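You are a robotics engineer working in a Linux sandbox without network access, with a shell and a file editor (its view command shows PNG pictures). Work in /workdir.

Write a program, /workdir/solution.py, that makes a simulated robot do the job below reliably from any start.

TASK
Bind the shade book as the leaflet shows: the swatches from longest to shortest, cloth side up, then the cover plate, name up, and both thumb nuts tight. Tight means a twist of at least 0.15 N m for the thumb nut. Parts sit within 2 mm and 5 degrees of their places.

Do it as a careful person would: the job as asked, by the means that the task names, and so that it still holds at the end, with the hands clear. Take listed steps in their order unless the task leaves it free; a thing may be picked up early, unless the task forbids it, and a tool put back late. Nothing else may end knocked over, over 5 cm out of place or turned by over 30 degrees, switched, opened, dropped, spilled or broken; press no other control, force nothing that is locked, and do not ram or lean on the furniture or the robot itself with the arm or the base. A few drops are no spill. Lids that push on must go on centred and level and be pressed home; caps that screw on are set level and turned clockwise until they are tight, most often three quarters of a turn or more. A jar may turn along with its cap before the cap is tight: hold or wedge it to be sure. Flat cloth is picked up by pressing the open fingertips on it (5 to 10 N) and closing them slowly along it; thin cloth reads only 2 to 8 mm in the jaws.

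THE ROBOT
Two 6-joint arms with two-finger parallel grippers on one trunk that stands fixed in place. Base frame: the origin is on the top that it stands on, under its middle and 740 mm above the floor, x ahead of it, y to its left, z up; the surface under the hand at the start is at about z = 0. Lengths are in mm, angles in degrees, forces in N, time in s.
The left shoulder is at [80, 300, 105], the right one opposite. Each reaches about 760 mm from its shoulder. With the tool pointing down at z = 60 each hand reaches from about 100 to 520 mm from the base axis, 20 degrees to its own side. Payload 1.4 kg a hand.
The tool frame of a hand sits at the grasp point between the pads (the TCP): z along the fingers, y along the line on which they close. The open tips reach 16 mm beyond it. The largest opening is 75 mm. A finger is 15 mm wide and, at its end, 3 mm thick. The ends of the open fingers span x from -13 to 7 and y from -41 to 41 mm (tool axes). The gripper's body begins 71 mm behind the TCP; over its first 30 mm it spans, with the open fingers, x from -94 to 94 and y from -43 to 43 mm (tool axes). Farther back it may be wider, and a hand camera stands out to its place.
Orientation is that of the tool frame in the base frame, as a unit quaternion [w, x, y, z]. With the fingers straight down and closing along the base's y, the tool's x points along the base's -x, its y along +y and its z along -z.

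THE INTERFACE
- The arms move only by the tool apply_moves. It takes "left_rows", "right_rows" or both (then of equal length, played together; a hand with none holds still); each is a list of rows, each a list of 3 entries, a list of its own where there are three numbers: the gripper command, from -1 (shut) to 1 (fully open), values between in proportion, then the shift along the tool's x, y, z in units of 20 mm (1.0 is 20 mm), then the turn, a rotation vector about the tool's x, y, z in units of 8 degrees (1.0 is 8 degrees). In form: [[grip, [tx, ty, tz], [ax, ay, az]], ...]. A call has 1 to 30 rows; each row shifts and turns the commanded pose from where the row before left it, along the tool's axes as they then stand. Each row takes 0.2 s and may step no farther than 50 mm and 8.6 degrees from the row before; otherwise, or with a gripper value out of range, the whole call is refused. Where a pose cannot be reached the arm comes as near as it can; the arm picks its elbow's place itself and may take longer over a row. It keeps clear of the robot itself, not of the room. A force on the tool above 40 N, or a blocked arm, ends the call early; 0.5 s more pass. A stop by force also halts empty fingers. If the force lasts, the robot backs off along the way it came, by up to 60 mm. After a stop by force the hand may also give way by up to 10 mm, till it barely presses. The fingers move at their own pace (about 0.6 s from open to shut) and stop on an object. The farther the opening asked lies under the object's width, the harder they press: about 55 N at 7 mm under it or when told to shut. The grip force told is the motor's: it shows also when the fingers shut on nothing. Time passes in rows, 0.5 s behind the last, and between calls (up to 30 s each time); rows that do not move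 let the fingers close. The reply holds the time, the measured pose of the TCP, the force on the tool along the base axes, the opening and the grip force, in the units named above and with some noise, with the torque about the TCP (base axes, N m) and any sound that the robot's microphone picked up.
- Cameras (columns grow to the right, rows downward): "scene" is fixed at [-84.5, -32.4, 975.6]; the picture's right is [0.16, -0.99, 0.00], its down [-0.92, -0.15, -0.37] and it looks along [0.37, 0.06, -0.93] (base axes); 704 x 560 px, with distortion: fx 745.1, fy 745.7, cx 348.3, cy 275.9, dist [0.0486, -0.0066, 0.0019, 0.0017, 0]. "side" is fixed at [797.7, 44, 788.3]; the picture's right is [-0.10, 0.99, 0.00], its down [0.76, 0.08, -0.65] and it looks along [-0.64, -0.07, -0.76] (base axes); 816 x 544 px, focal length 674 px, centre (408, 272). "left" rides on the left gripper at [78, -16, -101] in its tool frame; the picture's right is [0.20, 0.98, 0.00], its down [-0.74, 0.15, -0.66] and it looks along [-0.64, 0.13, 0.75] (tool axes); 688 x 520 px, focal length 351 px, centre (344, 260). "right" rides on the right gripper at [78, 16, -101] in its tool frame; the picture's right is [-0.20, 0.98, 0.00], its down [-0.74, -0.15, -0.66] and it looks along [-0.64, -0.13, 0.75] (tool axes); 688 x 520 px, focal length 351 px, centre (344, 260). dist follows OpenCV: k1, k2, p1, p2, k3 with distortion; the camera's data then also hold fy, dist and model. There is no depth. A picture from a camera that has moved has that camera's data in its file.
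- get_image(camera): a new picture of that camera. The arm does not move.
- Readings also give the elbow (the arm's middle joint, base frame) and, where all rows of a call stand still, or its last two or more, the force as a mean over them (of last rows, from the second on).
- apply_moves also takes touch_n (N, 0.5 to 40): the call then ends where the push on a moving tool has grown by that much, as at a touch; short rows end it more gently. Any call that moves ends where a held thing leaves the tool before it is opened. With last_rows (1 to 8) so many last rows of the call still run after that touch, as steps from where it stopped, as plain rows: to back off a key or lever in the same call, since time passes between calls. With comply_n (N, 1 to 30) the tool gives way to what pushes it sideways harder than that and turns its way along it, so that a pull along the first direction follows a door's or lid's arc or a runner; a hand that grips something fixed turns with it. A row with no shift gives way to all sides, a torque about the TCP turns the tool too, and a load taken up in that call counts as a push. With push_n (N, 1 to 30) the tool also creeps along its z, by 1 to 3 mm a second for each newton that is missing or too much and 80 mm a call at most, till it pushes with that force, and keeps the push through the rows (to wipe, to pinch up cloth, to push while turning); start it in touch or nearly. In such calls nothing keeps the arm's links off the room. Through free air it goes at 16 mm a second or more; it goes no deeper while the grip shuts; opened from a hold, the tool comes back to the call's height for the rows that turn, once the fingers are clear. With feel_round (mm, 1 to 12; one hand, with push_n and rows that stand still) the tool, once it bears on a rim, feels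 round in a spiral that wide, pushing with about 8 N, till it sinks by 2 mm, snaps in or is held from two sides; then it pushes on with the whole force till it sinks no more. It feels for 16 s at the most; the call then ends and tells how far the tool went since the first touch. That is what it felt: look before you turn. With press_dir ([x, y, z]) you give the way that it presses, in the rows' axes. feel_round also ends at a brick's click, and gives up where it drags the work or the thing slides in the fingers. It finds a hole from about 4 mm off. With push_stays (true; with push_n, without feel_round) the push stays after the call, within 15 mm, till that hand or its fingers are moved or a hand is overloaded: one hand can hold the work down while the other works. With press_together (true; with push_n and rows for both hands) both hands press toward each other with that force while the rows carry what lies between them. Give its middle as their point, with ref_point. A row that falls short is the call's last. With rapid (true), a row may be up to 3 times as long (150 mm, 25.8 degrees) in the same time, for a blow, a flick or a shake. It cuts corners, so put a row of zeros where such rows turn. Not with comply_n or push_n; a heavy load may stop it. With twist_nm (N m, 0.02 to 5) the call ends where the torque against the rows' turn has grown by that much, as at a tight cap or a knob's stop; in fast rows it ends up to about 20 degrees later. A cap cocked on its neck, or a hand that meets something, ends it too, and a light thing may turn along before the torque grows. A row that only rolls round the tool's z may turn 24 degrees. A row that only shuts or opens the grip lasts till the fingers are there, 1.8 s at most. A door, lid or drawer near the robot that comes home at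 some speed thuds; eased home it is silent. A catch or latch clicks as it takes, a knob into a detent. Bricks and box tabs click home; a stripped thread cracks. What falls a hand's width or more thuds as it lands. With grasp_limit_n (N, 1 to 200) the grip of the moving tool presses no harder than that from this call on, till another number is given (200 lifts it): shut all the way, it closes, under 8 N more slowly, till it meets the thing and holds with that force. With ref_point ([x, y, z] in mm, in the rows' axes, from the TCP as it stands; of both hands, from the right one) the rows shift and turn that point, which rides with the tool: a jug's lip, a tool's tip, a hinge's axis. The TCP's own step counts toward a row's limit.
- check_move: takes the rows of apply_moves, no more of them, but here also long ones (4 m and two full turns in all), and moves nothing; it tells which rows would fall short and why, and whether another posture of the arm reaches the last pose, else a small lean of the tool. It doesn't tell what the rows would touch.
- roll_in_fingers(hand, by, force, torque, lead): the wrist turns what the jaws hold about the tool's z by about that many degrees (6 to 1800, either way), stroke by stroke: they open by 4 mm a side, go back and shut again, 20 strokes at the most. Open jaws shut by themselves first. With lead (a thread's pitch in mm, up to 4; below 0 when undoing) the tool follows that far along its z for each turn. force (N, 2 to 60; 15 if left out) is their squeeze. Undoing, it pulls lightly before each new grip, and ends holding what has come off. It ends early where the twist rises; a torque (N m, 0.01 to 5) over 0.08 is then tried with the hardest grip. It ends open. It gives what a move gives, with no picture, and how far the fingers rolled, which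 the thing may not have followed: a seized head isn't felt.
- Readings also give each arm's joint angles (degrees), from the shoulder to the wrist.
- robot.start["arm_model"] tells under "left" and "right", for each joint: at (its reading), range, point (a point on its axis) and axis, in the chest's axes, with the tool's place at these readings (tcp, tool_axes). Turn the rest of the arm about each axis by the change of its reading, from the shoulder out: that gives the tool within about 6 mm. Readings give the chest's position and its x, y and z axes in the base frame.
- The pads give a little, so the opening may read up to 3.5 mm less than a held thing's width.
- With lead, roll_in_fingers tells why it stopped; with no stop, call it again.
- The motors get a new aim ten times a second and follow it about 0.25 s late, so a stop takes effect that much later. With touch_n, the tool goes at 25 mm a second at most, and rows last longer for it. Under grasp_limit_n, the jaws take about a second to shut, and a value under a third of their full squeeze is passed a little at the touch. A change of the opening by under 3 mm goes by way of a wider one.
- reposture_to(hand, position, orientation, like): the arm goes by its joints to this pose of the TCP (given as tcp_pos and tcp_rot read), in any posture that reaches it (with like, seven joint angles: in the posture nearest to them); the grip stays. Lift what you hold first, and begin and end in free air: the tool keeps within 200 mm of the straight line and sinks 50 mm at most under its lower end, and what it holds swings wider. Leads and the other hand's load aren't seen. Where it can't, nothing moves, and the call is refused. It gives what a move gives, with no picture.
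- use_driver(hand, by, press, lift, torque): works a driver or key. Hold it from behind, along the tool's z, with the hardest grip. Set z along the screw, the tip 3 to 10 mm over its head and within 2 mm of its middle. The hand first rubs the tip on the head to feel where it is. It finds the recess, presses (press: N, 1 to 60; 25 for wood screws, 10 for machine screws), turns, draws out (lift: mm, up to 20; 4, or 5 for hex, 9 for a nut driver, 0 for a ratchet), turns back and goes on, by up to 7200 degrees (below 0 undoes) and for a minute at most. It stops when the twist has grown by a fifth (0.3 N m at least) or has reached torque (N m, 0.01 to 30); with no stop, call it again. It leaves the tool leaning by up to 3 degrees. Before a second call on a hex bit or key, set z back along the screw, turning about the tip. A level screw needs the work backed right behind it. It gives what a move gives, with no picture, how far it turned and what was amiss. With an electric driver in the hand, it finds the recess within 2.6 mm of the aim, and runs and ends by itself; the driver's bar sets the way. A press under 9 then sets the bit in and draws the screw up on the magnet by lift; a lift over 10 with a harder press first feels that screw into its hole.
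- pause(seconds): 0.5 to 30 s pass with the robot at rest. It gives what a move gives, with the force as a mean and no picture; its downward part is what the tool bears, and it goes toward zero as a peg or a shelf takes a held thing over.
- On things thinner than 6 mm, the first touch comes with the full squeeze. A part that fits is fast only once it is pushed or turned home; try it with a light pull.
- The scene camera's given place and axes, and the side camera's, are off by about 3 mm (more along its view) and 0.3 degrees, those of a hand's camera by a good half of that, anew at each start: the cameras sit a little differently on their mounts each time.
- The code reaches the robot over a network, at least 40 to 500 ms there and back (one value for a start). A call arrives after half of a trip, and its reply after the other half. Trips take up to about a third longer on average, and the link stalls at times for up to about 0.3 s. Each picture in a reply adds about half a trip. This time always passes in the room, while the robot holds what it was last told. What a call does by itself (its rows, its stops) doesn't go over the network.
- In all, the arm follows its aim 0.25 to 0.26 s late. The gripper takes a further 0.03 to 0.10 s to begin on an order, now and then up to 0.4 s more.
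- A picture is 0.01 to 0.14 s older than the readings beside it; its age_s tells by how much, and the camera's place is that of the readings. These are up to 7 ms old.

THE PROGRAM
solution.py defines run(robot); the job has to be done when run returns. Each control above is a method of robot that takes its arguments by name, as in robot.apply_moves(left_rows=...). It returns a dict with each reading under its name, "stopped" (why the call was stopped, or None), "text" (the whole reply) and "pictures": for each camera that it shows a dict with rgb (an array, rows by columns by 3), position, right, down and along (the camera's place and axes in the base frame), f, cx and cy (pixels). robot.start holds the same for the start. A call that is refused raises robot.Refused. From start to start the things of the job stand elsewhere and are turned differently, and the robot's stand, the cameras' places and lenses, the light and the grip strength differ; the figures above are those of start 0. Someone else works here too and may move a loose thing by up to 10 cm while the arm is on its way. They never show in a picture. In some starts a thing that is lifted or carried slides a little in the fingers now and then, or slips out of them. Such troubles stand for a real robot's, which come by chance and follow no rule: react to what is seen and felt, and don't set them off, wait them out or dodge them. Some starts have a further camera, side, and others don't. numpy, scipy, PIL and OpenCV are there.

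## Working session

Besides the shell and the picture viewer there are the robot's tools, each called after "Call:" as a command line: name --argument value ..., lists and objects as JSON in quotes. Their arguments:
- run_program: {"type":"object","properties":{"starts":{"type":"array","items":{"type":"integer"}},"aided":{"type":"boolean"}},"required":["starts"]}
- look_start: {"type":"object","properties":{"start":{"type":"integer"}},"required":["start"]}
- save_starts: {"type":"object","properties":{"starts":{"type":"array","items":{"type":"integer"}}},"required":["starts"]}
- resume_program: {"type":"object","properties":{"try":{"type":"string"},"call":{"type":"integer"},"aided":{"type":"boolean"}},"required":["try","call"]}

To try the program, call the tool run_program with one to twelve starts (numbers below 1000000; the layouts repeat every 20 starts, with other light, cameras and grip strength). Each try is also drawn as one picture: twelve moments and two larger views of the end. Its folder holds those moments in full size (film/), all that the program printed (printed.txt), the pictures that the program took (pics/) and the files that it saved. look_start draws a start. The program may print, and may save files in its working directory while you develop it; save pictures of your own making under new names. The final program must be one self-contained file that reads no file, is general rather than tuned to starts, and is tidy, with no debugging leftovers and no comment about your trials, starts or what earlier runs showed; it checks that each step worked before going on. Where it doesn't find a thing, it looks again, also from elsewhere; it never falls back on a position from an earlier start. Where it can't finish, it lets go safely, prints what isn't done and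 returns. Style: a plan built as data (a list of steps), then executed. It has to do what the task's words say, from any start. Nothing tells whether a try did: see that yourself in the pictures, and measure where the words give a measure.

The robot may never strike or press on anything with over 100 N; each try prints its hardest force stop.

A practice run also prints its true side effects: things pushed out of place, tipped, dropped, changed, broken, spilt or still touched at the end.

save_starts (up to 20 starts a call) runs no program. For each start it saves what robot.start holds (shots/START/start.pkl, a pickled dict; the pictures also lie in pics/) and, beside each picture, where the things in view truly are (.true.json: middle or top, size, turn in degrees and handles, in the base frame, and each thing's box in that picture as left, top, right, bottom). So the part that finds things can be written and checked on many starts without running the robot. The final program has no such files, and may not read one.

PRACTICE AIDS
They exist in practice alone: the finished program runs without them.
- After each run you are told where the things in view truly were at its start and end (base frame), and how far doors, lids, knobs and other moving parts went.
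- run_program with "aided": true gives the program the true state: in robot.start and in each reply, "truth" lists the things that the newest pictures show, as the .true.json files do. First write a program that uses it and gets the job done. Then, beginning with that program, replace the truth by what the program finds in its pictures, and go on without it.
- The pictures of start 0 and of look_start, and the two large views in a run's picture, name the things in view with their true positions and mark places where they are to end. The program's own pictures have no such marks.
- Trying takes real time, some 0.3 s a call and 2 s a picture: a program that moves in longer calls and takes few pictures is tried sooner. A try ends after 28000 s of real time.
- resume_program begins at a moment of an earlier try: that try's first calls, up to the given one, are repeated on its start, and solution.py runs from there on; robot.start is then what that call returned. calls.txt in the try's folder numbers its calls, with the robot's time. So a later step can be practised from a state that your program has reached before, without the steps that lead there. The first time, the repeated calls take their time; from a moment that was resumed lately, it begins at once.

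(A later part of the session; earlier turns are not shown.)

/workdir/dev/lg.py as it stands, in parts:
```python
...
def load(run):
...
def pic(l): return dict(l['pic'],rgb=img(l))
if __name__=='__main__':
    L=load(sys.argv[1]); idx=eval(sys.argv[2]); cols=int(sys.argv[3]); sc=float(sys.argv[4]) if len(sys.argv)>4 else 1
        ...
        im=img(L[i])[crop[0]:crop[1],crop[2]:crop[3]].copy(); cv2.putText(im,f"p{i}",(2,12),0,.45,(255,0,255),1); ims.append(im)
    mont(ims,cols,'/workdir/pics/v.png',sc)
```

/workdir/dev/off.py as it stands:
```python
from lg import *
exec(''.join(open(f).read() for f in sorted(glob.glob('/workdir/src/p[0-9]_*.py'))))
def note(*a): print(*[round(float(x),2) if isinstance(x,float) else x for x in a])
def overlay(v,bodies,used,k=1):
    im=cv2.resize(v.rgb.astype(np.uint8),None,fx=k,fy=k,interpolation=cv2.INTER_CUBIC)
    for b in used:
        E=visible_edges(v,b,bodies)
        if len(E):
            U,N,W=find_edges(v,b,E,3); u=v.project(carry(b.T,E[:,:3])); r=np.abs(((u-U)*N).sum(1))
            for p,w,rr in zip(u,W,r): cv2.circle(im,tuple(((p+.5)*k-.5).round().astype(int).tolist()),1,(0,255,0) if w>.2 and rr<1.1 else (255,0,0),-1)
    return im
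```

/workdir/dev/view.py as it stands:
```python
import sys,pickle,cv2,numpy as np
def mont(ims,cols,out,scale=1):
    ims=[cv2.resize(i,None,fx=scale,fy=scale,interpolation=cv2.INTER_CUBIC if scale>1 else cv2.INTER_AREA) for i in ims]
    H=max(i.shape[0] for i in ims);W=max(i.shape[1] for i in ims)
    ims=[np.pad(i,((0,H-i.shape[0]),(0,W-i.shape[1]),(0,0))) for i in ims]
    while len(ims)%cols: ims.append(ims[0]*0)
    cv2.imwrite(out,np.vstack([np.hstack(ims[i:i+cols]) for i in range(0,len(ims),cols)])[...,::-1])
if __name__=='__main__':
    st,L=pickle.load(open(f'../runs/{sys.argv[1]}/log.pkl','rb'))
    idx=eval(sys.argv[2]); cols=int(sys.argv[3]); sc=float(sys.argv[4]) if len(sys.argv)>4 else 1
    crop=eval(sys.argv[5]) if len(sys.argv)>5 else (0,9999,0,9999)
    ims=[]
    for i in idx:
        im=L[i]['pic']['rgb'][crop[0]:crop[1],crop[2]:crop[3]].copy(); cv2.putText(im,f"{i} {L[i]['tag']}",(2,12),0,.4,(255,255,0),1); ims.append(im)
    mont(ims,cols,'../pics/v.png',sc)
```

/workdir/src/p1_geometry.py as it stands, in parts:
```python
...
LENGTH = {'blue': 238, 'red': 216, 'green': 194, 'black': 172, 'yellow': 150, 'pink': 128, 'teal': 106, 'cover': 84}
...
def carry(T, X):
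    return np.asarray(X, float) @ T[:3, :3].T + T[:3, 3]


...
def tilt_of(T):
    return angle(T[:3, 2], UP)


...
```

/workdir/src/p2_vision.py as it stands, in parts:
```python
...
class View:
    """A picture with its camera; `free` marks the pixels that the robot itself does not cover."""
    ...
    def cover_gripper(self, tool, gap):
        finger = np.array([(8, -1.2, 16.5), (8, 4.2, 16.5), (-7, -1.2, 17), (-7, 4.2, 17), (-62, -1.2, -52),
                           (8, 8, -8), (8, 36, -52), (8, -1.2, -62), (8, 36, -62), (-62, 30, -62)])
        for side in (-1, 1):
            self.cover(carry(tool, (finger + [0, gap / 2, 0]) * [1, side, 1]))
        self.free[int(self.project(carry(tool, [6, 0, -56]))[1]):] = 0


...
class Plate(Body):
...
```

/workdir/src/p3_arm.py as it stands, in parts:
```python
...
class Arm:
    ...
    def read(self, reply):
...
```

```bash
cd /workdir/dev; cat lg.py; cat > ov.py <<'E'
from off import *
import sys
def bodies_of(l):
    out=[]
    for n,T in l['bodies']:
        b={'board':Board,'back':Back,'posts':Posts,'nut':Nut}[n]() if n not in LENGTH else Plate(n); b.T=T; out.append(b)
    return out
def view_of(l):
    v=View(pic(l)); v.T=l['T'].copy()
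    if 'tool' in l: v.cover_gripper(l['tool'],l['gap']); v.pivot=l['tool'][:3,3]
    return v
if __name__=='__main__':
    ims=[]
    for a in sys.argv[2:]:
        run,ps=a.split(':'); L=load(run)
        for p in ps.split(','):
            l=L[int(p)]; B=bodies_of(l); im=overlay(view_of(l),B,B); cv2.putText(im,f'{run[-3:]} p{p}',(5,20),0,0.7,(255,255,0),2); ims.append(cv2.resize(im,(688,520)))
    mont(ims,int(sys.argv[1]),'/workdir/pics/v.png',1)
E
python3 ov.py 2 021_start109:27,28 021_start107:67,69
```

```text
import pickle,json,time,sys,glob,os
import cv2, numpy as np
from view import mont
np.set_printoptions(precision=2,suppress=True,linewidth=220)
def load(run):
    d=f'/workdir/runs/{run}'; _,L=pickle.load(open(d+'/log.pkl','rb'))
    F=sorted(f for f in glob.glob(d+'/pics/*.png'))
    for l in L: l['file']=None
    F=sorted((f for f in F if not os.path.basename(f).startswith('000')),key=lambda f:int(os.path.basename(f).split('_')[0]))
    F=F[len(F)-len(L):] if len(F)>len(L) else F
    for l,f in zip(L,F):
        assert l['cam'] in os.path.basename(f),(l['tag'],f); l['file']=f
    return L
def img(l): return cv2.imread(l['file'])[...,::-1].copy()
def pic(l): return dict(l['pic'],rgb=img(l))
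if __name__=='__main__':
    L=load(sys.argv[1]); idx=eval(sys.argv[2]); cols=int(sys.argv[3]); sc=float(sys.argv[4]) if len(sys.argv)>4 else 1
    crop=eval(sys.argv[5]) if len(sys.argv)>5 else (0,9999,0,9999)
    ims=[]
    for i in idx:
        im=img(L[i])[crop[0]:crop[1],crop[2]:crop[3]].copy(); cv2.putText(im,f"p{i}",(2,12),0,.45,(255,0,255),1); ims.append(im)
    mont(ims,cols,'/workdir/pics/v.png',sc)
```

View /workdir/pics/v.png

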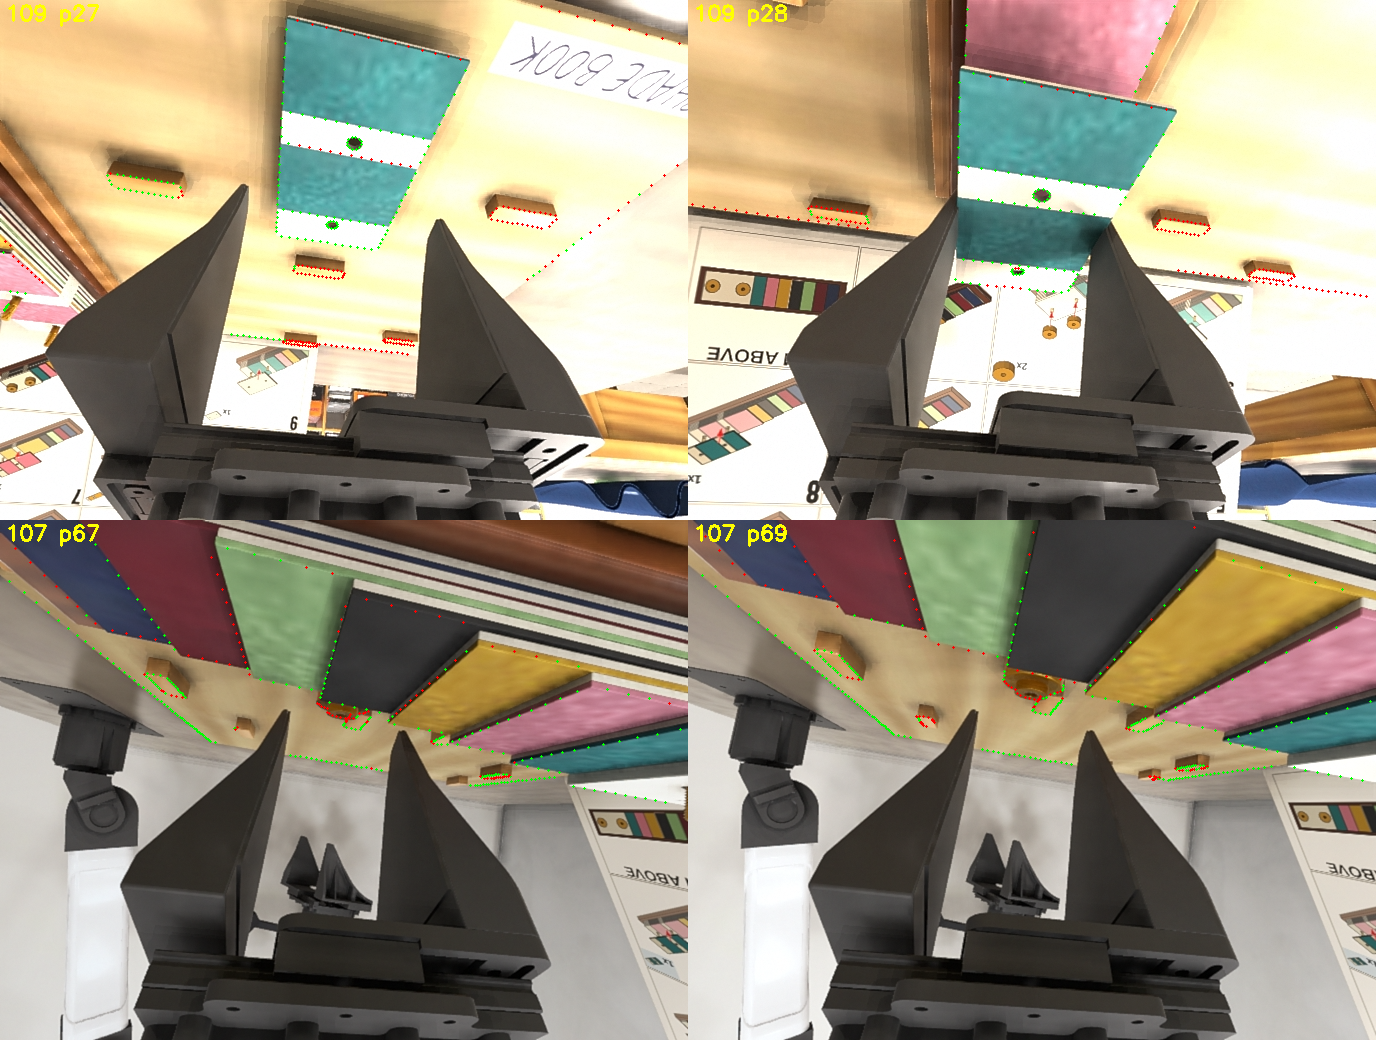

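```bash
cd /workdir/runs; grep -v "CHECK " 021_start100/out.txt | awk '/CHECKPOINT.*teal/{f=1} /started/{f=0} f' | cut -c1-230 | head -150
```

```text
[175|p36|310s] CHECKPOINT 175 ('bind', 'teal')
[175|p36|310s] grasp -5.6 right -8.0 14 [-8.    0.    8.17] 75.0 True tilt 0.0
[178|p37|320s]   look r  [ 365.7 -249.5   56.6] d [ 0.8 -0.5  0.5] [ 0.2 -0.1 -0.1] sd [0.25 0.1  0.18] boa79/81 cov76/77
[179|p37|323s] closing [ 0.74 -1.79 -3.43]
[182|p38|331s]   look r  [357.   31.7  77.5] d [-1.3  0.5 -0.1] [-0.  -0.1  0.2] sd [0.11 0.1  0.18] boa143/151 tea41/45 held 0.93 [-6.5 -0.3  3.6] 13.4 gap 55.2
[182|p38|331s] hover [ 0.33  2.18 -0.06] 13.85 [-3.32  0.19  0.17]
[183|p38|335s] resync right [ 0.41 -0.91  1.23 -0.88 -0.18  0.02]
[186|p39|339s]   look r  [358.4  30.2  75.6] d [ 0.9 -1.2 -0.1] [-0.  -0.  -0.1] sd [0.1  0.09 0.17] boa135/152 tea43/44 held 0.96 [-6.6 -0.3  3.7] 13.3 gap 55.2
[186|p39|339s] hover [-1.24  3.34  0.  ] 11.99 [ 0.54 -1.04 -0.01]
[193|p40|347s]   look r  [357.2  33.8  74.8] d [-0.2 -0.1  0.1] [-0.  -0.1  0. ] sd [0.1  0.09 0.17] boa138/152 tea43/44 held 0.96 [-6.6 -0.3  3.7] 13.3 gap 55.2
[193|p40|347s] hover [-0.02 -0.41 -0.09] 11.15 [ 1.46 -0.54  0.2 ]
[195|p40|351s] in [-0.85 -0.44 -3.12] [-0.25  0.54 -0.18]
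[196|p40|355s] in [-1.06 -0.11 -3.24] [-0.26  0.66 -0.07]
[197|p40|359s] in [-0.76 -0.4  -3.24] [-0.27  0.65  0.05]
[198|p40|363s] in [-0.87 -0.28 -3.26] [-0.28  0.76  0.16]
[200|p41|367s]   look r  [354.3  30.6  74.5] d [ 0.1 -0.5 -0.1] [-0.1 -0.   0. ] sd [0.11 0.1  0.18] boa136/146 tea39/42 held 0.96 [-6.5 -0.3  3.7] 13.4 gap 55.2
[200|p41|367s] hover [ 2.95  2.86 -0.11] 10.73 [-0.69  0.72  0.27]
[203|p42|370s]   look r  [357.7  33.6  74.7] d [ 0.3 -0.2  0.1] [ 0.1 -0.  -0.1] sd [0.1  0.09 0.17] boa138/156 tea43/44 held 0.95 [-6.5 -0.3  3.6] 13.3 gap 55.2
[203|p42|370s] hover [-0.47 -0.11 -0.03] 11.09 [ 0.04 -0.2   0.06]
[206|p42|375s] in [-0.7  -0.16 -3.46] [-0.96  1.13  0.02]
[207|p42|379s] in [-0.81 -0.04 -3.67] [-1.08  1.24  0.12]
[208|p42|383s] in [-0.62 -0.14 -3.69] [-1.08  1.35  0.13]
[209|p42|387s] in [-0.32 -0.42 -3.59] [-1.09  1.35  0.24]
[210|p42|390s] resync right [ 0.13  0.08 -1.52  0.7   0.05  0.16]
[212|p42|394s] resync right [ 0.13  0.08 -1.12 -0.   -0.05  0.26]
[214|p43|395s]   look r  [353.7  29.3  75.1] d [-0.6  0.3 -0.2] [-0.1 -0.   0.1] sd [0.14 0.09 0.18] boa134/147 tea37/42 held 0.95 [-6.5 -0.3  3.7] 13.4 gap 55.2
[214|p43|395s] hover [ 3.55  4.25 -0.13] 11.3 [-0.94  0.71  0.32]
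[215|p43|399s] resync right [ 0.12  0.14 -0.87  0.33  0.16  0.3 ]
[218|p44|403s]   look r  [356.6  31.3  76.3] d [-0.1 -0.5  0.1] [-0. -0.  0.] sd [0.1  0.09 0.17] boa140/156 tea43/44 held 0.92 [-6.6 -0.3  3.7] 13.3 gap 55.2
[218|p44|403s] hover [ 0.51  2.21 -0.04] 12.67 [ 0.97 -1.15  0.09]
[226|p45|413s]   look r  [356.6  32.4  76.4] d [-0.5  0.2 -0.2] [-0.1 -0.   0. ] sd [0.13 0.09 0.17] boa138/156 tea41/44 held 0.95 [-6.6 -0.3  3.7] 13.3 gap 55.2
[226|p45|413s] hover [ 0.55  1.06 -0.  ] 12.83 [ 1.23 -0.99  0.01]
[231|p45|420s] in [-0.7  -0.89 -3.34] [-0.28  0.14  0.09]
[232|p45|424s] in [-0.4  -1.1  -3.33] [-0.39  0.15  0.08]
[233|p45|428s] in [-0.79 -0.6  -3.46] [-0.5   0.27  0.06]
[234|p45|433s] in [-0.59 -0.7  -3.36] [-0.5   0.27  0.06]
[235|p45|436s] TROUBLE bind ('cover',) the cover does not go on
[237|p46|438s]   look r  [353.4  29.6  96.1] d [-0.1 -0.4  0.3] [ 0.1 -0.1 -0. ] sd [0.12 0.1  0.21] boa161/177 pos9/17 tea54/58 held 0.95 [-6.6 -0.3  3.8] 13.3 gap 55.2
[239|p47|444s]   look r  [ 366.1 -248.3   53.9] d [ 0.2 -0.   0.4] [ 0.1 -0.1 -0. ] sd [0.28 0.24 0.29] boa74/78 held 0.95 [-6.6 -0.4  3.8] 13.3 gap 55.2
[244|p47|451s] put back [-2.92 -1.25  1.19] [-0.37  0.83 -0.07]
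[247|p47|456s] CHECKPOINT 247 clear
[247|p47|456s] grasp -5.62 right -8.0 14 [-8.    0.    8.17] 75.0 True tilt 0.0
[249|p48|462s]   look r  [ 359.  -248.8   58.3] d [ 0.1 -0.   0. ] [ 0.1 -0.  -0.1] sd [0.35 0.24 0.28] boa83/87
[250|p48|464s] closing [-1.   -0.66 -1.03]
[253|p49|472s]   look r  [352.7  30.6  76.6] d [-0.2 -0.1 -0.3] [-0.  -0.   0.1] sd [0.15 0.1  0.19] boa136/143 tea31/42 held 0.97 [-8.4 -0.2  7.1] 13.4 gap 55.0
[253|p49|472s] hover [2.69 3.32 0.12] 9.35 [-2.35  0.96 -0.22]
[255|p50|476s]   look r  [354.8  32.1  80.6] d [ 0.1 -1.   0.3] [ 0.  -0.1 -0. ] sd [0.11 0.09 0.17] boa152/166 tea42/44 held 0.94 [-8.3 -0.2  7. ] 13.4 gap 55.0
[255|p50|476s] hover [ 0.59  1.41 -0.06] 13.8 [ 1.21 -1.24  0.12]
[257|p51|477s]   look r  [355.6  34.   80.9] d [ 0.1 -0.2 -0.1] [ 0. -0. -0.] sd [0.11 0.09 0.16] boa152/170 tea41/44 held 0.94 [-8.3 -0.2  7. ] 13.4 gap 55.0
[257|p51|477s] hover [-0.3  -0.51 -0.02] 14.09 [ 1.71 -1.4   0.06]
[262|p51|485s] in [-0.71 -0.88 -8.03] [-0.53  0.57 -0.  ]
[263|p51|486s] down [-0.86 -0.47  4.93] [-0.19  0.22  0.04]
[266|p52|490s]   look r  [352.4  30.3  97.6] d [-0.6  0.4  0.4] [ 0.  -0.1  0.1] sd [0.12 0.11 0.19] boa158/168 pos41/46 tea22/22
[266|p52|490s] placed 0.99 [ 0.16 -0.57  0.03] [-0.11 -0.18  0.05]
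[266|p52|490s] book [-0.2  -0.43  0.  ] 0.01
[266|p52|490s] CHECKPOINT 266 ('bind', 'cover')
[266|p52|490s] sweeps far [('right', 15, 120), ('right', 20, 120), ('right', 25, 120), ('right', 30, 120), ('left', 15, 120), ('left', 20, 120), ('left', 25, 120), ('left', 30, 120)]
[268|p53|496s] nut spot [ 132.11 -214.63   20.  ] 437.12
[268|p53|496s] nut spot [ 281.87 -313.37    9.  ] 290.04
[271|p54|504s]   look r  [ 157.  -186.8   79.7] d [ 2.2  1.4 -1.6] [ 0.1 -0.3 -0. ] sd [0.25 0.39 0.46] boa84/88
[271|p54|504s] nut 1.0 [ 131.66 -214.27   19.94] 0.07 37.97
[289|p54|512s] grasp 98.75 right [ 127.01 -209.56   32.85] lean 15.0 heading 15.0 bank -24.0 pinch [ 0.5  0.  14.5] 42.0 own 19.1193830473633 free 0.3229259109032334 hover [ -0.   0. -32.]
[292|p55|528s]   look r  [ 115.2 -198.8   59.4] d [ 0.3 -0.1 -0.4] [ 0.2  0.1 -0.1] sd [0.28 0.56 0.25] boa120/144
[292|p55|528s] nut 0.92 [ 132.19 -214.41   19.68] 0.2 -13.7
[294|p55|533s] closing [-0.73 -2.    2.14]
[296|p56|534s]   look r  [ 114.4 -200.    59.1] d [0.4 0.1 0. ] [ 0.1 -0.  -0. ] sd [0.27 0.51 0.23] boa115/140
[296|p56|534s] nut 0.95 [ 132.08 -214.36   19.69] 0.11 -18.08
[297|p56|542s] resync right [-0.67  1.07 -1.39 -0.67 -0.95 -1.36]
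[315|p56|543s] grasp 130.5 right [ 132.57 -211.15   32.02] lean 20.0 heading -45.0 bank -12.0 pinch [ 2.5  0.  12.5] 35.0 own 13.75774973120128 free 1.2587359903155644 hover [  0.   0. -32.]
[318|p57|562s]   look r  [ 130.9 -198.4   60.8] d [ 0.8  0.5 -0.2] [ 0.2  0.  -0.1] sd [0.26 0.38 0.34] boa75/81
[318|p57|562s] nut 0.8 [ 131.74 -214.89   19.71] 0.19 -61.05
[319|p57|565s] closing [-0.41 -2.2   1.31]
[322|p58|568s]   look r  [ 132.8 -210.4   47. ] d [ 0.3  0.2 -0. ] [ 0.  0. -0.] sd [0.25 0.29 0.3 ] boa89/110 held 0.56 [ 1.  -0.9 13.4] 11.0 gap 24.9
[324|p58|578s] resync right [ 0.11  0.75 -1.36  0.6   0.24  0.27]
[327|p59|582s]   look r  [389.6  31.7  96.8] d [ 1.5 -0.2  0.7] [-0.  -0.1 -0.1] sd [0.16 0.13 0.18] boa141/174 pos27/46 cov25/25 held 0.7 [ 1.  -1.1 13.1] 9.7 gap 24.8
[327|p59|582s] hover [-1.52  1.32 -0.  ] 18.85 [ 1.49 -1.11  0.15]
[329|p60|584s]   look r  [386.9  31.9  94.2] d [0.  0.2 0.1] [-0.1 -0.   0. ] sd [0.15 0.11 0.16] boa128/168 pos30/41 cov22/22 held 0.63 [ 1.1 -1.1 13.1] 9.7 gap 24.8
[329|p60|584s] hover [ 1.31  1.12 -0.  ] 16.13 [ 1.54 -0.16  0.12]
[331|p61|586s]   look r  [387.7  32.6  90.8] d [ 0.1  0.1 -0.2] [-0.1  0.   0. ] sd [0.15 0.12 0.17] boa121/165 pos27/37 cov21/21 held 0.62 [ 1.9 -0.9 13.1] 18.2 gap 24.8
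[331|p61|586s] hover [ 1.21  0.82 -0.  ] 12.63 [-3.85  6.4   0.23]
[332|p61|590s] resync right [-0.11  0.08 -0.9   0.07  0.01  0.03]
[335|p62|594s]   look r  [387.   32.6  95. ] d [-0.1  0.1  0.1] [-0.1  0.1  0.1] sd [0.16 0.16 0.18] boa116/189 pos31/46 cov29/29 held 0.73 [ 1.7 -0.8 13.5] 18.3 gap 24.8
[335|p62|594s] hover [-0.   -0.64 -0.  ] 16.74 [ 2.   -0.66  0.32]
[338|p62|600s] in [-0.68  0.69  0.43] [ 0.76  0.9  45.32]
[339|p62|604s] in [0.07 1.04 0.5 ] [ 0.77  1.02 45.32]
[340|p62|608s] in [0.62 0.19 0.8 ] [ 0.79  1.03 45.18]
[341|p62|612s] in [1.04 0.3  0.79] [ 0.67  1.03 45.16]
[343|p63|616s]   look r  [387.4  30.1  91. ] d [ 0.4 -0.5 -0.2] [-0.1 -0.  -0. ] sd [0.16 0.15 0.17] boa121/181 pos30/46 cov25/25 held 0.85 [ 1.4 -0.5 14.6] 20.1 gap 24.5
[343|p63|616s] hover [-0.48  1.77  0.  ] 11.74 [-0.86  2.52 -0.05]
[344|p63|620s] resync right [ 0.07 -0.93  1.23 -0.81  0.01 -0.02]
[347|p64|624s]   look r  [385.1  29.1  89.9] d [ 0.1 -0.3 -0.2] [-0.1  0.1  0.1] sd [0.17 0.15 0.17] boa123/187 pos32/46 cov25/25 held 0.85 [ 1.4 -0.5 14.7] 20.1 gap 24.4
[347|p64|624s] hover [ 1.01  2.25 -0.  ] 10.79 [ 0.93 -0.74  0.18]
[349|p65|626s]   look r  [385.7  31.2  90.4] d [ 0.  -0.1 -0.1] [-0.1  0.   0. ] sd [0.15 0.15 0.17] boa122/189 pos34/46 cov26/26 held 0.84 [ 1.4 -0.4 14.7] 20.0 gap 24.0
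[349|p65|626s] hover [ 0.45 -0.   -0.  ] 11.24 [ 1.57 -0.79  0.24]
[355|p65|635s] in [-0.83 -0.53 -0.54] [ 0.02 -0.07 45.07]
[356|p65|639s] in [-0.4  -0.53 -0.54] [ 0.02 -0.07 45.06]
[357|p65|643s] in [-0.19 -0.88 -0.44] [ 0.02 -0.07 45.07]
[358|p65|647s] in [ 0.05 -1.46 -0.66] [-0.09  0.04 45.05]
[360|p66|650s]   look r  [384.5  28.6  91. ] d [ 0.1 -0.6 -0.3] [-0. -0. -0.] sd [0.17 0.16 0.19] boa118/184 pos28/42 cov25/25 held 0.92 [ 1.4 -0.3 14.7] 19.9 gap 23.9
[360|p66|650s] hover [ 2.1   3.01 -0.  ] 11.71 [-0.47  0.42  0.07]
[368|p67|660s]   look r  [386.3  30.9  91.5] d [-0.4  0.4  0.1] [ 0. -0.  0.] sd [0.15 0.14 0.16] boa123/186 pos27/46 cov26/26 held 0.87 [ 1.3 -0.2 14.7] 19.6 gap 23.9
[368|p67|660s] hover [ 0.23  0.49 -0.  ] 12.29 [ 0.31 -0.15  0.1 ]
[371|p67|665s] in [-0.5   0.26 -0.51] [-0.71  1.12 45.44]
[372|p67|669s] in [-0.12 -0.   -0.63] [-0.71  1.35 45.45]
[373|p67|673s] in [-0.04 -0.26 -0.72] [-0.81  1.24 45.32]
[374|p67|677s] in [ 0.17 -0.19 -0.72] [-0.81  1.24 45.32]
[375|p67|681s] resync right [ 0.03 -0.64  0.92 -0.83 -0.08  0.04]
[377|p67|685s] TROUBLE fasten ('far',) the nut does not go on
[379|p68|691s]   look r  [206.2 -71.6  55.6] d [-0.6 -0.7 -1.1] [-0.3  0.1  0.1] sd [0.09 0.19 0.17] boa188/321 blu22/23 pin11/11 tea14/15 red14/18 held 0.92 [ 1.3 -0.1 14.7] 19.3 gap 23.9
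[381|p68|695s] set down [207.24 -69.71  19.96] 3.22
[384|p69|698s]   look r  [204.3 -74.5  65.7] d [ 0.2 -0.1 -0.9] [-0.2  0.  -0. ] sd [0.09 0.18 0.16] boa200/311 pos17/23 blu20/22 yel20/20 pin22/23 tea19/21 cov12/12
[384|p69|698s] nut 0.98 [205.96 -71.25  19.83] 0.04 112.0
[385|p69|703s] CHECKPOINT 385 clear
[385|p69|703s] sweeps far [('right', 15, 120), ('right', 20, 120), ('right', 25, 120), ('right', 30, 120), ('left', 15, 120), ('left', 20, 120), ('left', 25, 120), ('left', 30, 120)]
[386|p70|703s] nut spot [206.57 -71.83  20.  ] 407.6
[386|p70|703s] nut spot [ 281.53 -313.53    9.  ] 280.68
[389|p71|712s]   look r  [196.5 -87.9  86.5] d [ 0.9 -0.7 -0.3] [-0.2 -0.  -0.1] sd [0.12 0.16 0.21] boa175/217 pos27/46 gre11/11 bla19/23 yel23/23 pin22/23 tea22/23 cov23/23
[389|p71|712s] nut 0.96 [205.81 -71.66  19.75] 0.08 40.04
[390|p71|712s] grasp 1.8 right [203.73 -75.27  29.5 ] lean 15.0 heading 60.0 bank 0.0 pinch [-1.5  0.  10.5] 42.0 own 71.75378083642613 free 2.8787900973396994 hover [  0.   0. -32.]
[392|p72|717s]   look r  [198.6 -84.7  57. ] d [ 0.2 -0.5 -0.7] [-0.2 -0.  -0.1] sd [0.07 0.15 0.17] boa158/192 blu9/10 yel22/22 pin21/23 tea18/19
[392|p72|717s] nut 0.99 [205.93 -71.2   19.82] 0.02 82.7
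[394|p72|721s] closing [ 2.17  0.82 -0.27]
[397|p73|724s]   look r  [204.1 -75.8  42.8] d [-0.1 -0.4 -0.4] [-0.1  0.   0. ] sd [0.06 0.16 0.15] boa155/227 blu20/21 pin14/14 held 0.82 [0.  0.  9.8] 15.5 gap 23.9
[398|p73|730s] resync right [-0.21  0.1  -0.91  0.17 -0.15  0.1 ]
[400|p73|735s] resync right [-0.31 -0.   -1.61  0.47 -0.05 -0.3 ]
[402|p74|736s]   look r  [383.4  28.8  82.5] d [ 0.2 -0.5 -0.1] [-0.  -0.2  0. ] sd [0.15 0.14 0.16] boa112/168 pos24/32 tea0/9 cov19/19 held 0.84 [-0.2  0.   9.7] 15.6 gap 23.9
[402|p74|736s] hover [ 4.58  2.65 -0.  ] 8.18 [-0.93  0.87  0.12]
[404|p75|739s]   look r  [386.6  31.3  90.2] d [-0.7  0.3  0.3] [-0.  -0.   0.1] sd [0.16 0.16 0.2 ] boa120/182 pos32/46 cov26/26 held 0.93 [-0.2  0.   9.7] 15.8 gap 23.9
[404|p75|739s] hover [ 1.19 -0.14 -0.  ] 15.96 [ 1.27 -1.34  0.21]
[407|p75|745s] in [-0.24  0.59  0.44] [-0.66 -0.11 45.81]
[408|p75|749s] in [ 0.41  0.42 -3.51] [-0.64  0.52 45.64]
```

```bash
cd /workdir/runs; cat > ../dev/z2.py <<'E'
import glob,re,sys
rows=[]
for f in sorted(glob.glob('/workdir/runs/0[12]*/out.txt')):
    if int(f.split('/')[3][:3])<13: continue
    hold=None; seq=[]; nut=False
    for l in open(f):
        m=re.search(r'look (\w) .*held ([\d.]+) \[(.*?)\] (\S+) gap (\S+)',l)
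        if m:
            if seq and nut: rows.append((f.split('/')[3],hold,seq,'no'))
            seq=[]; hold=(m[1],float(m[2]),[float(x) for x in m[3].split()],float(m[4]),float(m[5])); nut=hold[4]<35
        m=re.search(r'\] in \[(.*?)\]',l)
        if m: seq.append([float(x) for x in m[1].split()])
        m=re.search(r'\] started \[(.*?)\]',l)
        if m: rows.append((f.split('/')[3],hold,seq,'ok '+m[1])); seq=[]
        if '] down' in l: seq=[]
rows.sort(key=lambda r:r[1][2][2])
for r in rows: print(r[0],r[1],[s[2] for s in r[2]],r[2][0][:2],r[3])
E
python3 ../dev/z2.py | cut -c1-170 | awk 'NR%3==0 || / no$/'
```

```text
017_start75 ('r', 0.87, [-2.2, 0.0, 8.1], 18.5, 23.6) [-4.48] [-0.52, 0.23] ok -0.99  1.21  3.82
017_start60 ('r', 0.81, [-1.0, -0.1, 8.4], 15.4, 22.6) [-4.82] [0.18, -0.29] ok -0.42 -0.02  3.75
018_start82 ('l', 0.92, [-2.0, -0.0, 8.4], 16.5, 23.6) [-4.06] [0.08, 0.37] ok 0.03 0.27 3.6 
018_start89 ('r', 0.98, [-2.6, -0.1, 8.5], 15.8, 22.8) [-5.14] [-0.46, -1.34] ok -0.38 -0.13  3.13
018_start84 ('r', 0.83, [-5.0, -0.0, 8.8], 15.2, 23.8) [-3.78] [-0.84, -0.67] ok -0.29 -0.53  4.38
021_start105 ('l', 0.99, [-3.1, 0.3, 8.8], 14.7, 23.2) [-0.84, -0.94, -0.76, -0.85] [-1.74, 0.14] no
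021_start105 ('l', 0.98, [-3.1, 0.3, 8.8], 14.3, 23.1) [-0.94, -0.88, -0.89, -0.99] [-0.66, -0.23] no
013_start41 ('r', 0.93, [-1.8, 0.0, 8.9], 14.4, 22.7) [9.1, 9.23, 9.31, 9.4] [0.43, 0.1] no
013_start41 ('r', 0.88, [-1.8, -0.0, 8.9], 14.2, 22.7) [9.01, 9.12, 9.12, 9.11] [0.38, 0.15] no
013_start41 ('r', 0.83, [-1.7, -0.1, 8.9], 14.2, 22.8) [8.68, 8.8, 8.78, 9.08] [0.86, 0.7] no
018_start98 ('r', 0.93, [-4.5, -0.1, 8.9], 15.0, 22.2) [-4.07] [-0.6, -0.43] ok  0.22 -1.08  4.41
021_start105 ('l', 0.97, [-3.1, 0.3, 8.9], 14.3, 23.1) [-0.79, -0.73, -0.75, -0.73] [-0.27, -0.44] no
018_start86 ('r', 0.94, [-0.6, -0.1, 9.0], 14.8, 23.9) [-4.3] [0.28, -1.12] ok  0.92 -0.85  3.25
013_start41 ('r', 0.83, [-1.6, -0.0, 9.1], 17.8, 22.1) [8.03, 7.95, 8.05, 8.03] [0.59, -0.26] no
013_start41 ('r', 0.9, [-1.6, -0.0, 9.1], 18.0, 22.1) [8.11, 7.82, 7.92, 7.92] [0.59, 0.61] no
021_start111 ('r', 0.99, [-4.1, -0.0, 9.1], 14.0, 22.6) [-4.88] [-0.13, -0.31] ok -0.34  0.3   3.22
013_start41 ('r', 0.87, [-1.6, -0.0, 9.2], 17.6, 22.1) [8.4, 8.4, 8.4, 8.3] [0.09, 0.08] no
021_start104 ('r', 0.81, [-3.9, -0.1, 9.2], 14.7, 23.5) [-4.46] [0.15, 1.29] ok -0.64 -0.86  3.83
017_start73 ('r', 0.86, [-4.1, -0.1, 9.4], 14.5, 22.1) [-4.35] [0.06, 0.21] ok -0.04 -0.55  3.67
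018_start99 ('l', 0.99, [-3.4, 0.1, 9.4], 15.8, 23.2) [-0.73, -0.59, -0.75, -0.49] [-0.7, -0.6] no
018_start92 ('l', 0.97, [-2.6, 0.1, 9.5], 15.3, 23.1) [-4.72] [-0.62, 0.59] ok -0.45 -0.13  3.4 
018_start99 ('l', 0.99, [-3.5, 0.1, 9.5], 15.6, 23.2) [-1.08, -0.83, -1.01, -1.15] [-0.5, -0.23] no
017_start78 ('r', 0.87, [-3.4, 0.0, 9.6], 14.7, 23.2) [-4.24] [0.03, -0.48] ok -0.32 -0.35  3.94
018_start99 ('l', 0.99, [-3.6, 0.1, 9.6], 15.6, 23.4) [-0.84, -0.68, -0.96, -0.8] [-0.18, -0.5] no
021_start109 ('r', 0.91, [-0.2, 0.1, 9.6], 17.3, 22.5) [-4.7] [-0.82, 0.69] ok -1.05  0.74  4.07
021_start108 ('r', 0.88, [-4.2, 0.0, 9.7], 24.5, 22.3) [-3.85] [-0.91, 0.58] ok -1.99 -0.17  4.58
017_start76 ('r', 0.99, [-3.4, -0.1, 9.8], 15.2, 22.1) [-0.17, -0.13, -0.25, -0.23] [-0.44, 0.72] no
021_start111 ('r', 0.96, [-2.0, -0.1, 9.8], 15.0, 23.6) [-4.38] [-0.37, -0.03] ok  0.5  -0.81  3.26
016_start44 ('r', 0.95, [-1.9, -0.0, 10.0], 16.0, 23.5) [-3.23] [-0.33, 0.48] ok -0.21  0.2   4.65
018_start91 ('r', 0.84, [-2.9, -0.2, 10.1], 15.0, 22.3) [-1.11, -1.12, -1.02, -1.22] [-0.56, 0.63] no
018_start91 ('r', 0.88, [-2.9, -0.2, 10.1], 14.9, 22.3) [-1.04, -1.15, -0.95, -1.06] [-0.64, 0.79] no
018_start99 ('l', 0.97, [-2.5, 0.1, 10.2], 15.6, 23.4) [-0.56, -0.44, -0.69, -0.56] [-0.32, -0.64] no
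018_start99 ('l', 0.99, [-2.5, 0.1, 10.3], 15.7, 23.3) [-0.56, -0.77, -0.58, -0.67] [-0.31, -0.53] no
013_start41 ('r', 0.88, [-2.3, -0.0, 10.4], 14.9, 22.2) [8.57, 8.59, 8.68, 8.56] [0.27, 0.33] no
013_start41 ('r', 0.76, [-2.3, -0.0, 10.4], 14.5, 22.2) [8.78, 8.79, 8.89, 8.79] [0.96, -0.29] no
013_start41 ('r', 0.9, [-2.3, -0.0, 10.4], 14.3, 22.2) [8.98, 8.71, 8.7, 8.79] [0.48, -0.34] no
013_start41 ('r', 0.84, [0.6, 0.1, 10.4], 14.2, 22.2) [8.24, 8.36, 8.37, 8.55] [0.37, -0.36] no
013_start41 ('r', 0.92, [0.7, 0.1, 10.4], 14.0, 22.2) [8.15, 8.25, 8.26, 8.29] [0.58, 0.57] no
013_start41 ('r', 0.88, [0.7, 0.1, 10.4], 14.0, 22.2) [8.18, 8.24, 8.24, 8.23] [1.07, 0.27] no
017_start74 ('r', 0.9, [0.1, -0.0, 10.4], 22.4, 22.1) [-3.29] [-0.02, -0.48] ok -0.24  1.01  5.09
013_start41 ('r', 0.84, [-0.5, -0.1, 10.5], 14.8, 22.2) [8.2, 8.21, 8.34, 8.13] [0.55, -0.03] no
013_start41 ('r', 0.85, [-2.2, -0.1, 10.5], 14.4, 22.0) [8.6, 8.57, 8.67, 8.68] [0.77, -0.14] no
013_start41 ('r', 0.85, [-2.3, -0.0, 10.5], 14.1, 22.0) [8.95, 9.04, 8.94, 8.95] [0.49, -0.17] no
013_start41 ('r', 0.92, [-2.3, 0.1, 10.5], 13.9, 22.0) [8.72, 8.9, 8.9, 8.92] [1.18, 0.52] no
021_start106 ('r', 0.84, [-3.6, -0.3, 10.5], 17.0, 23.9) [-0.77, -4.99] [-0.6, 0.2] ok  0.94 -0.62  3.48
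021_start105 ('l', 0.97, [-2.5, 0.1, 10.6], 25.4, 23.1) [-4.73] [0.54, 1.59] ok 1.26 0.2  3.64
018_start89 ('l', 1.0, [-5.5, 0.1, 11.0], 16.9, 21.9) [-4.29] [0.07, -0.41] ok  1.07 -0.11  3.9 
013_start41 ('r', 0.88, [-0.2, -0.0, 11.1], 14.4, 22.5) [8.59, 8.71, 8.81, 8.71] [0.58, 0.09] no
013_start41 ('r', 0.93, [-0.2, -0.0, 11.1], 14.2, 22.5) [8.29, 8.29, 8.39, 8.57] [1.15, 0.91] no
013_start41 ('r', 0.9, [-0.3, 0.0, 11.1], 14.1, 22.5) [9.02, 8.92, 9.03, 8.92] [0.62, 0.9] no
017_start78 ('r', 0.92, [-0.2, -0.0, 11.5], 33.1, 22.6) [-3.96] [-0.57, 0.17] ok -0.94 -0.07  5.1 
021_start102 ('r', 0.94, [-4.4, -0.1, 11.6], 24.3, 22.2) [-4.73] [0.84, -0.39] ok  0.48 -0.1   3.89
013_start41 ('r', 0.87, [-1.6, -0.3, 12.0], 18.3, 22.2) [7.5, 7.52, 7.41, 7.51] [0.35, 0.1] no
021_start108 ('l', 0.97, [-0.4, -0.1, 12.0], 24.3, 22.0) [-3.33] [-0.31, -0.19] ok  0.37 -0.16  4.61
013_start41 ('r', 0.88, [-1.6, -0.3, 12.1], 18.4, 22.2) [7.32, 7.25, 7.52, 7.63] [0.29, -0.58] no
017_start65 ('r', 0.92, [0.9, -0.4, 13.1], 26.5, 24.0) [-1.0, -1.2, -5.08] [-0.18, -0.18] ok  1.29 -1.58  3.84
021_start100 ('r', 0.73, [1.7, -0.8, 13.5], 18.3, 24.8) [0.43, 0.5, 0.8, 0.79] [-0.68, 0.69] no
021_start100 ('r', 0.84, [1.4, -0.4, 14.7], 20.0, 24.0) [-0.54, -0.54, -0.44, -0.66] [-0.83, -0.53] no
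021_start100 ('r', 0.87, [1.3, -0.2, 14.7], 19.6, 23.9) [-0.51, -0.63, -0.72, -0.72] [-0.5, 0.26] no
021_start107 ('r', 0.95, [-0.2, -0.0, 16.0], 15.9, 24.0) [-0.55, -0.61, -0.93, -0.81] [-1.07, 0.62] no
021_start107 ('r', 0.9, [-0.2, 0.0, 16.0], 15.7, 24.0) [-1.06, -0.92, -0.9, -0.57] [-2.84, -0.0] no
```

```bash
cd /workdir/dev; cat > z3.py <<'E'
from off import *
import re
for run in sys.argv[1:]:
    L=load(run); print('==',run)
    txt=open(f'/workdir/runs/{run}/out.txt').read().split('\n')
    seen=set()
    for t in txt:
        m=re.match(r'\[\d+\|p(\d+)\|.*\] in \[(.*?)\]',t)
        if m and L[int(m[1])].get('load')=='nut':
            p=int(m[1]); l=L[p]
            if p in seen: print('     ',m[2]); continue
            seen.add(p)
            T=l['tool']@l['hold']; back=dict((n,B) for n,B in l['bodies'])['back']
            tr=[(x['centre'],x['tilt']) for x in (l['truth'] or []) if 'nut' in x['name'] and np.linalg.norm(np.array(x['centre'])-T[:3,3])<12]
            print(p,l['cam'],'nut est',T[:3,3]-2*T[:3,2],round(tilt_of(T),1),tr,'back est',carry(back,[-79,0,0])[:2],[x['centre'] for x in (l['truth'] or []) if 'back' in x['name']],m[2])
E
python3 z3.py 018_start99 018_start91 017_start76 018_start82 018_start89 021_start105
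```

```text
== 018_start99
46 left nut est [440.72  74.98  76.14] 0.4 [([441.0, 80.0, 75.0], 1)] back est [335.31  74.14] [[335.0, 81.0, 34.0]] -1.21 -1.26 -4.31
64 left nut est [389.88  75.39  73.81] 1.5 [([389.0, 82.0, 74.0], 3)] back est [335.85  74.53] [[333.0, 80.0, 34.0]] -0.7  -0.6  -0.73
      -0.38 -0.56 -0.59
      -0.12 -0.75 -0.75
       0.15 -0.79 -0.49
67 left nut est [390.17  75.01  76.79] 0.9 [([389.0, 81.0, 77.0], 1)] back est [335.85  74.53] [[334.0, 80.0, 34.0]] -0.5  -0.23 -1.08
      -0.13 -0.34 -0.83
       0.33  0.07 -1.01
       0.44 -0.16 -1.15
70 left nut est [390.09  75.04  75.63] 1.0 [([389.0, 81.0, 76.0], 1)] back est [335.85  74.53] [[334.0, 80.0, 34.0]] -0.18 -0.5  -0.84
       0.14 -0.12 -0.68
       0.48 -0.58 -0.96
       0.81 -0.36 -0.8 
80 left nut est [390.22  74.56  73.91] 1.5 [([390.0, 80.0, 74.0], 3)] back est [335.85  74.53] [[334.0, 80.0, 34.0]] -0.32 -0.64 -0.56
      -0.23 -0.82 -0.44
      -0.13 -1.44 -0.69
      -0.07 -1.53 -0.56
84 left nut est [389.9   74.56  75.01] 2.1 [([389.0, 80.0, 75.0], 3)] back est [335.85  74.53] [[334.0, 80.0, 34.0]] -0.31 -0.53 -0.56
       0.33  0.27 -0.77
       0.52 -0.66 -0.58
       0.63 -0.33 -0.67
87 left nut est [389.54  74.48  77.04] 0.2 [([389.0, 80.0, 77.0], 1)] back est [335.85  74.53] [[335.0, 80.0, 34.0]] -0.64 -1.1  -4.9 
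== 018_start91
46 right nut est [442.44 -22.39  76.31] 1.3 [([439.0, -21.0, 78.0], 3)] back est [337.3  -22.07] [[335.0, -20.0, 34.0]] -1.06 -0.11 -1.81
54 right nut est [389.62 -22.62  76.49] 1.1 [([386.0, -21.0, 77.0], 1)] back est [336.97 -23.02] [[335.0, -20.0, 34.0]] -0.56  0.63 -1.11
      -0.29  1.02 -1.12
       0.    0.41 -1.02
       0.08  0.35 -1.22
57 right nut est [390.55 -23.55  76.18] 0.0 [([388.0, -22.0, 77.0], 1)] back est [336.97 -23.02] [[335.0, -20.0, 34.0]] -0.64  0.79 -1.04
      -0.49  0.54 -1.15
      -0.1   0.22 -0.95
       0.11  0.31 -1.06
59 right nut est [389.53 -22.82  77.28] 0.4 [([387.0, -21.0, 78.0], 1)] back est [336.97 -23.02] [[335.0, -20.0, 34.0]] -0.14 -0.36 -0.88
       1.12 -0.65 -5.32
== 017_start76
55 right nut est [440.59  19.72  73.97] 0.8 [([439.0, 29.0, 74.0], 2)] back est [335.77  20.49] [[336.0, 30.0, 34.0]] -0.71 -0.04 -0.64
      -0.23 -0.05 -0.44
       0.08 -0.15 -0.55
       1.32 -0.72 -4.83
67 right nut est [389.58  19.84  76.3 ] 1.0 [([389.0, 30.0, 76.0], 1)] back est [336.27  20.57] [[336.0, 30.0, 34.0]] -0.44  0.72 -0.17
      -0.21  0.5  -0.13
      -0.06  0.24 -0.25
       0.22  0.4  -0.23
70 right nut est [388.98  20.13  77.58] 0.5 [([389.0, 31.0, 77.0], 0)] back est [336.27  20.57] [[337.0, 30.0, 34.0]]  0.06  0.1  -4.25
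== 018_start82
47 left nut est [442.93  78.42  76.43] 0.9 [([441.0, 80.0, 76.0], 1)] back est [337.73  78.54] [[335.0, 81.0, 34.0]]  0.08  0.37 -4.06
59 right nut est [391.81  78.66  71.13] 1.0 [([388.0, 79.0, 72.0], 0)] back est [337.61  78.59] [[335.0, 80.0, 34.0]]  0.25  0.38 -1.3 
       0.58  0.35 -4.85
== 018_start89
50 right nut est [435.15 -22.78  77.05] 1.5 [([439.0, -20.0, 77.0], 1)] back est [329.66 -23.31] [[334.0, -20.0, 34.0]] -0.46 -1.34 -5.14
60 left nut est [384.22 -24.    71.59] 0.4 [([388.0, -21.0, 72.0], 1)] back est [329.75 -23.37] [[334.0, -20.0, 34.0]]  0.07 -0.41 -4.29
== 021_start105
46 left nut est [439.58  81.13  73.77] 0.2 [] back est [334.08  83.21] [] -1.74  0.14 -0.84
      -1.38  0.35 -0.94
      -1.07 -0.18 -0.76
      -0.88  0.27 -0.85
52 left nut est [440.25  81.27  77.02] 0.7 [] back est [334.08  83.21] [] -0.66 -0.23 -0.94
      -0.34 -0.21 -0.88
      -0.21 -0.24 -0.89
       0.01 -0.03 -0.99
56 left nut est [439.69  81.36  76.14] 0.4 [] back est [334.08  83.21] [] -0.27 -0.44 -0.79
       0.24 -0.99 -0.73
       0.43 -1.11 -0.75
       0.61 -0.44 -0.73
63 left nut est [439.41  82.49  78.26] 0.1 [] back est [334.08  83.21] []  0.54  1.59 -4.73
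73 left nut est [389.67  81.45  76.11] 2.7 [] back est [335.04  82.87] [] -0.59  0.65 -1.23
      -0.37  1.04 -1.26
       1.17  0.36 -5.57
```

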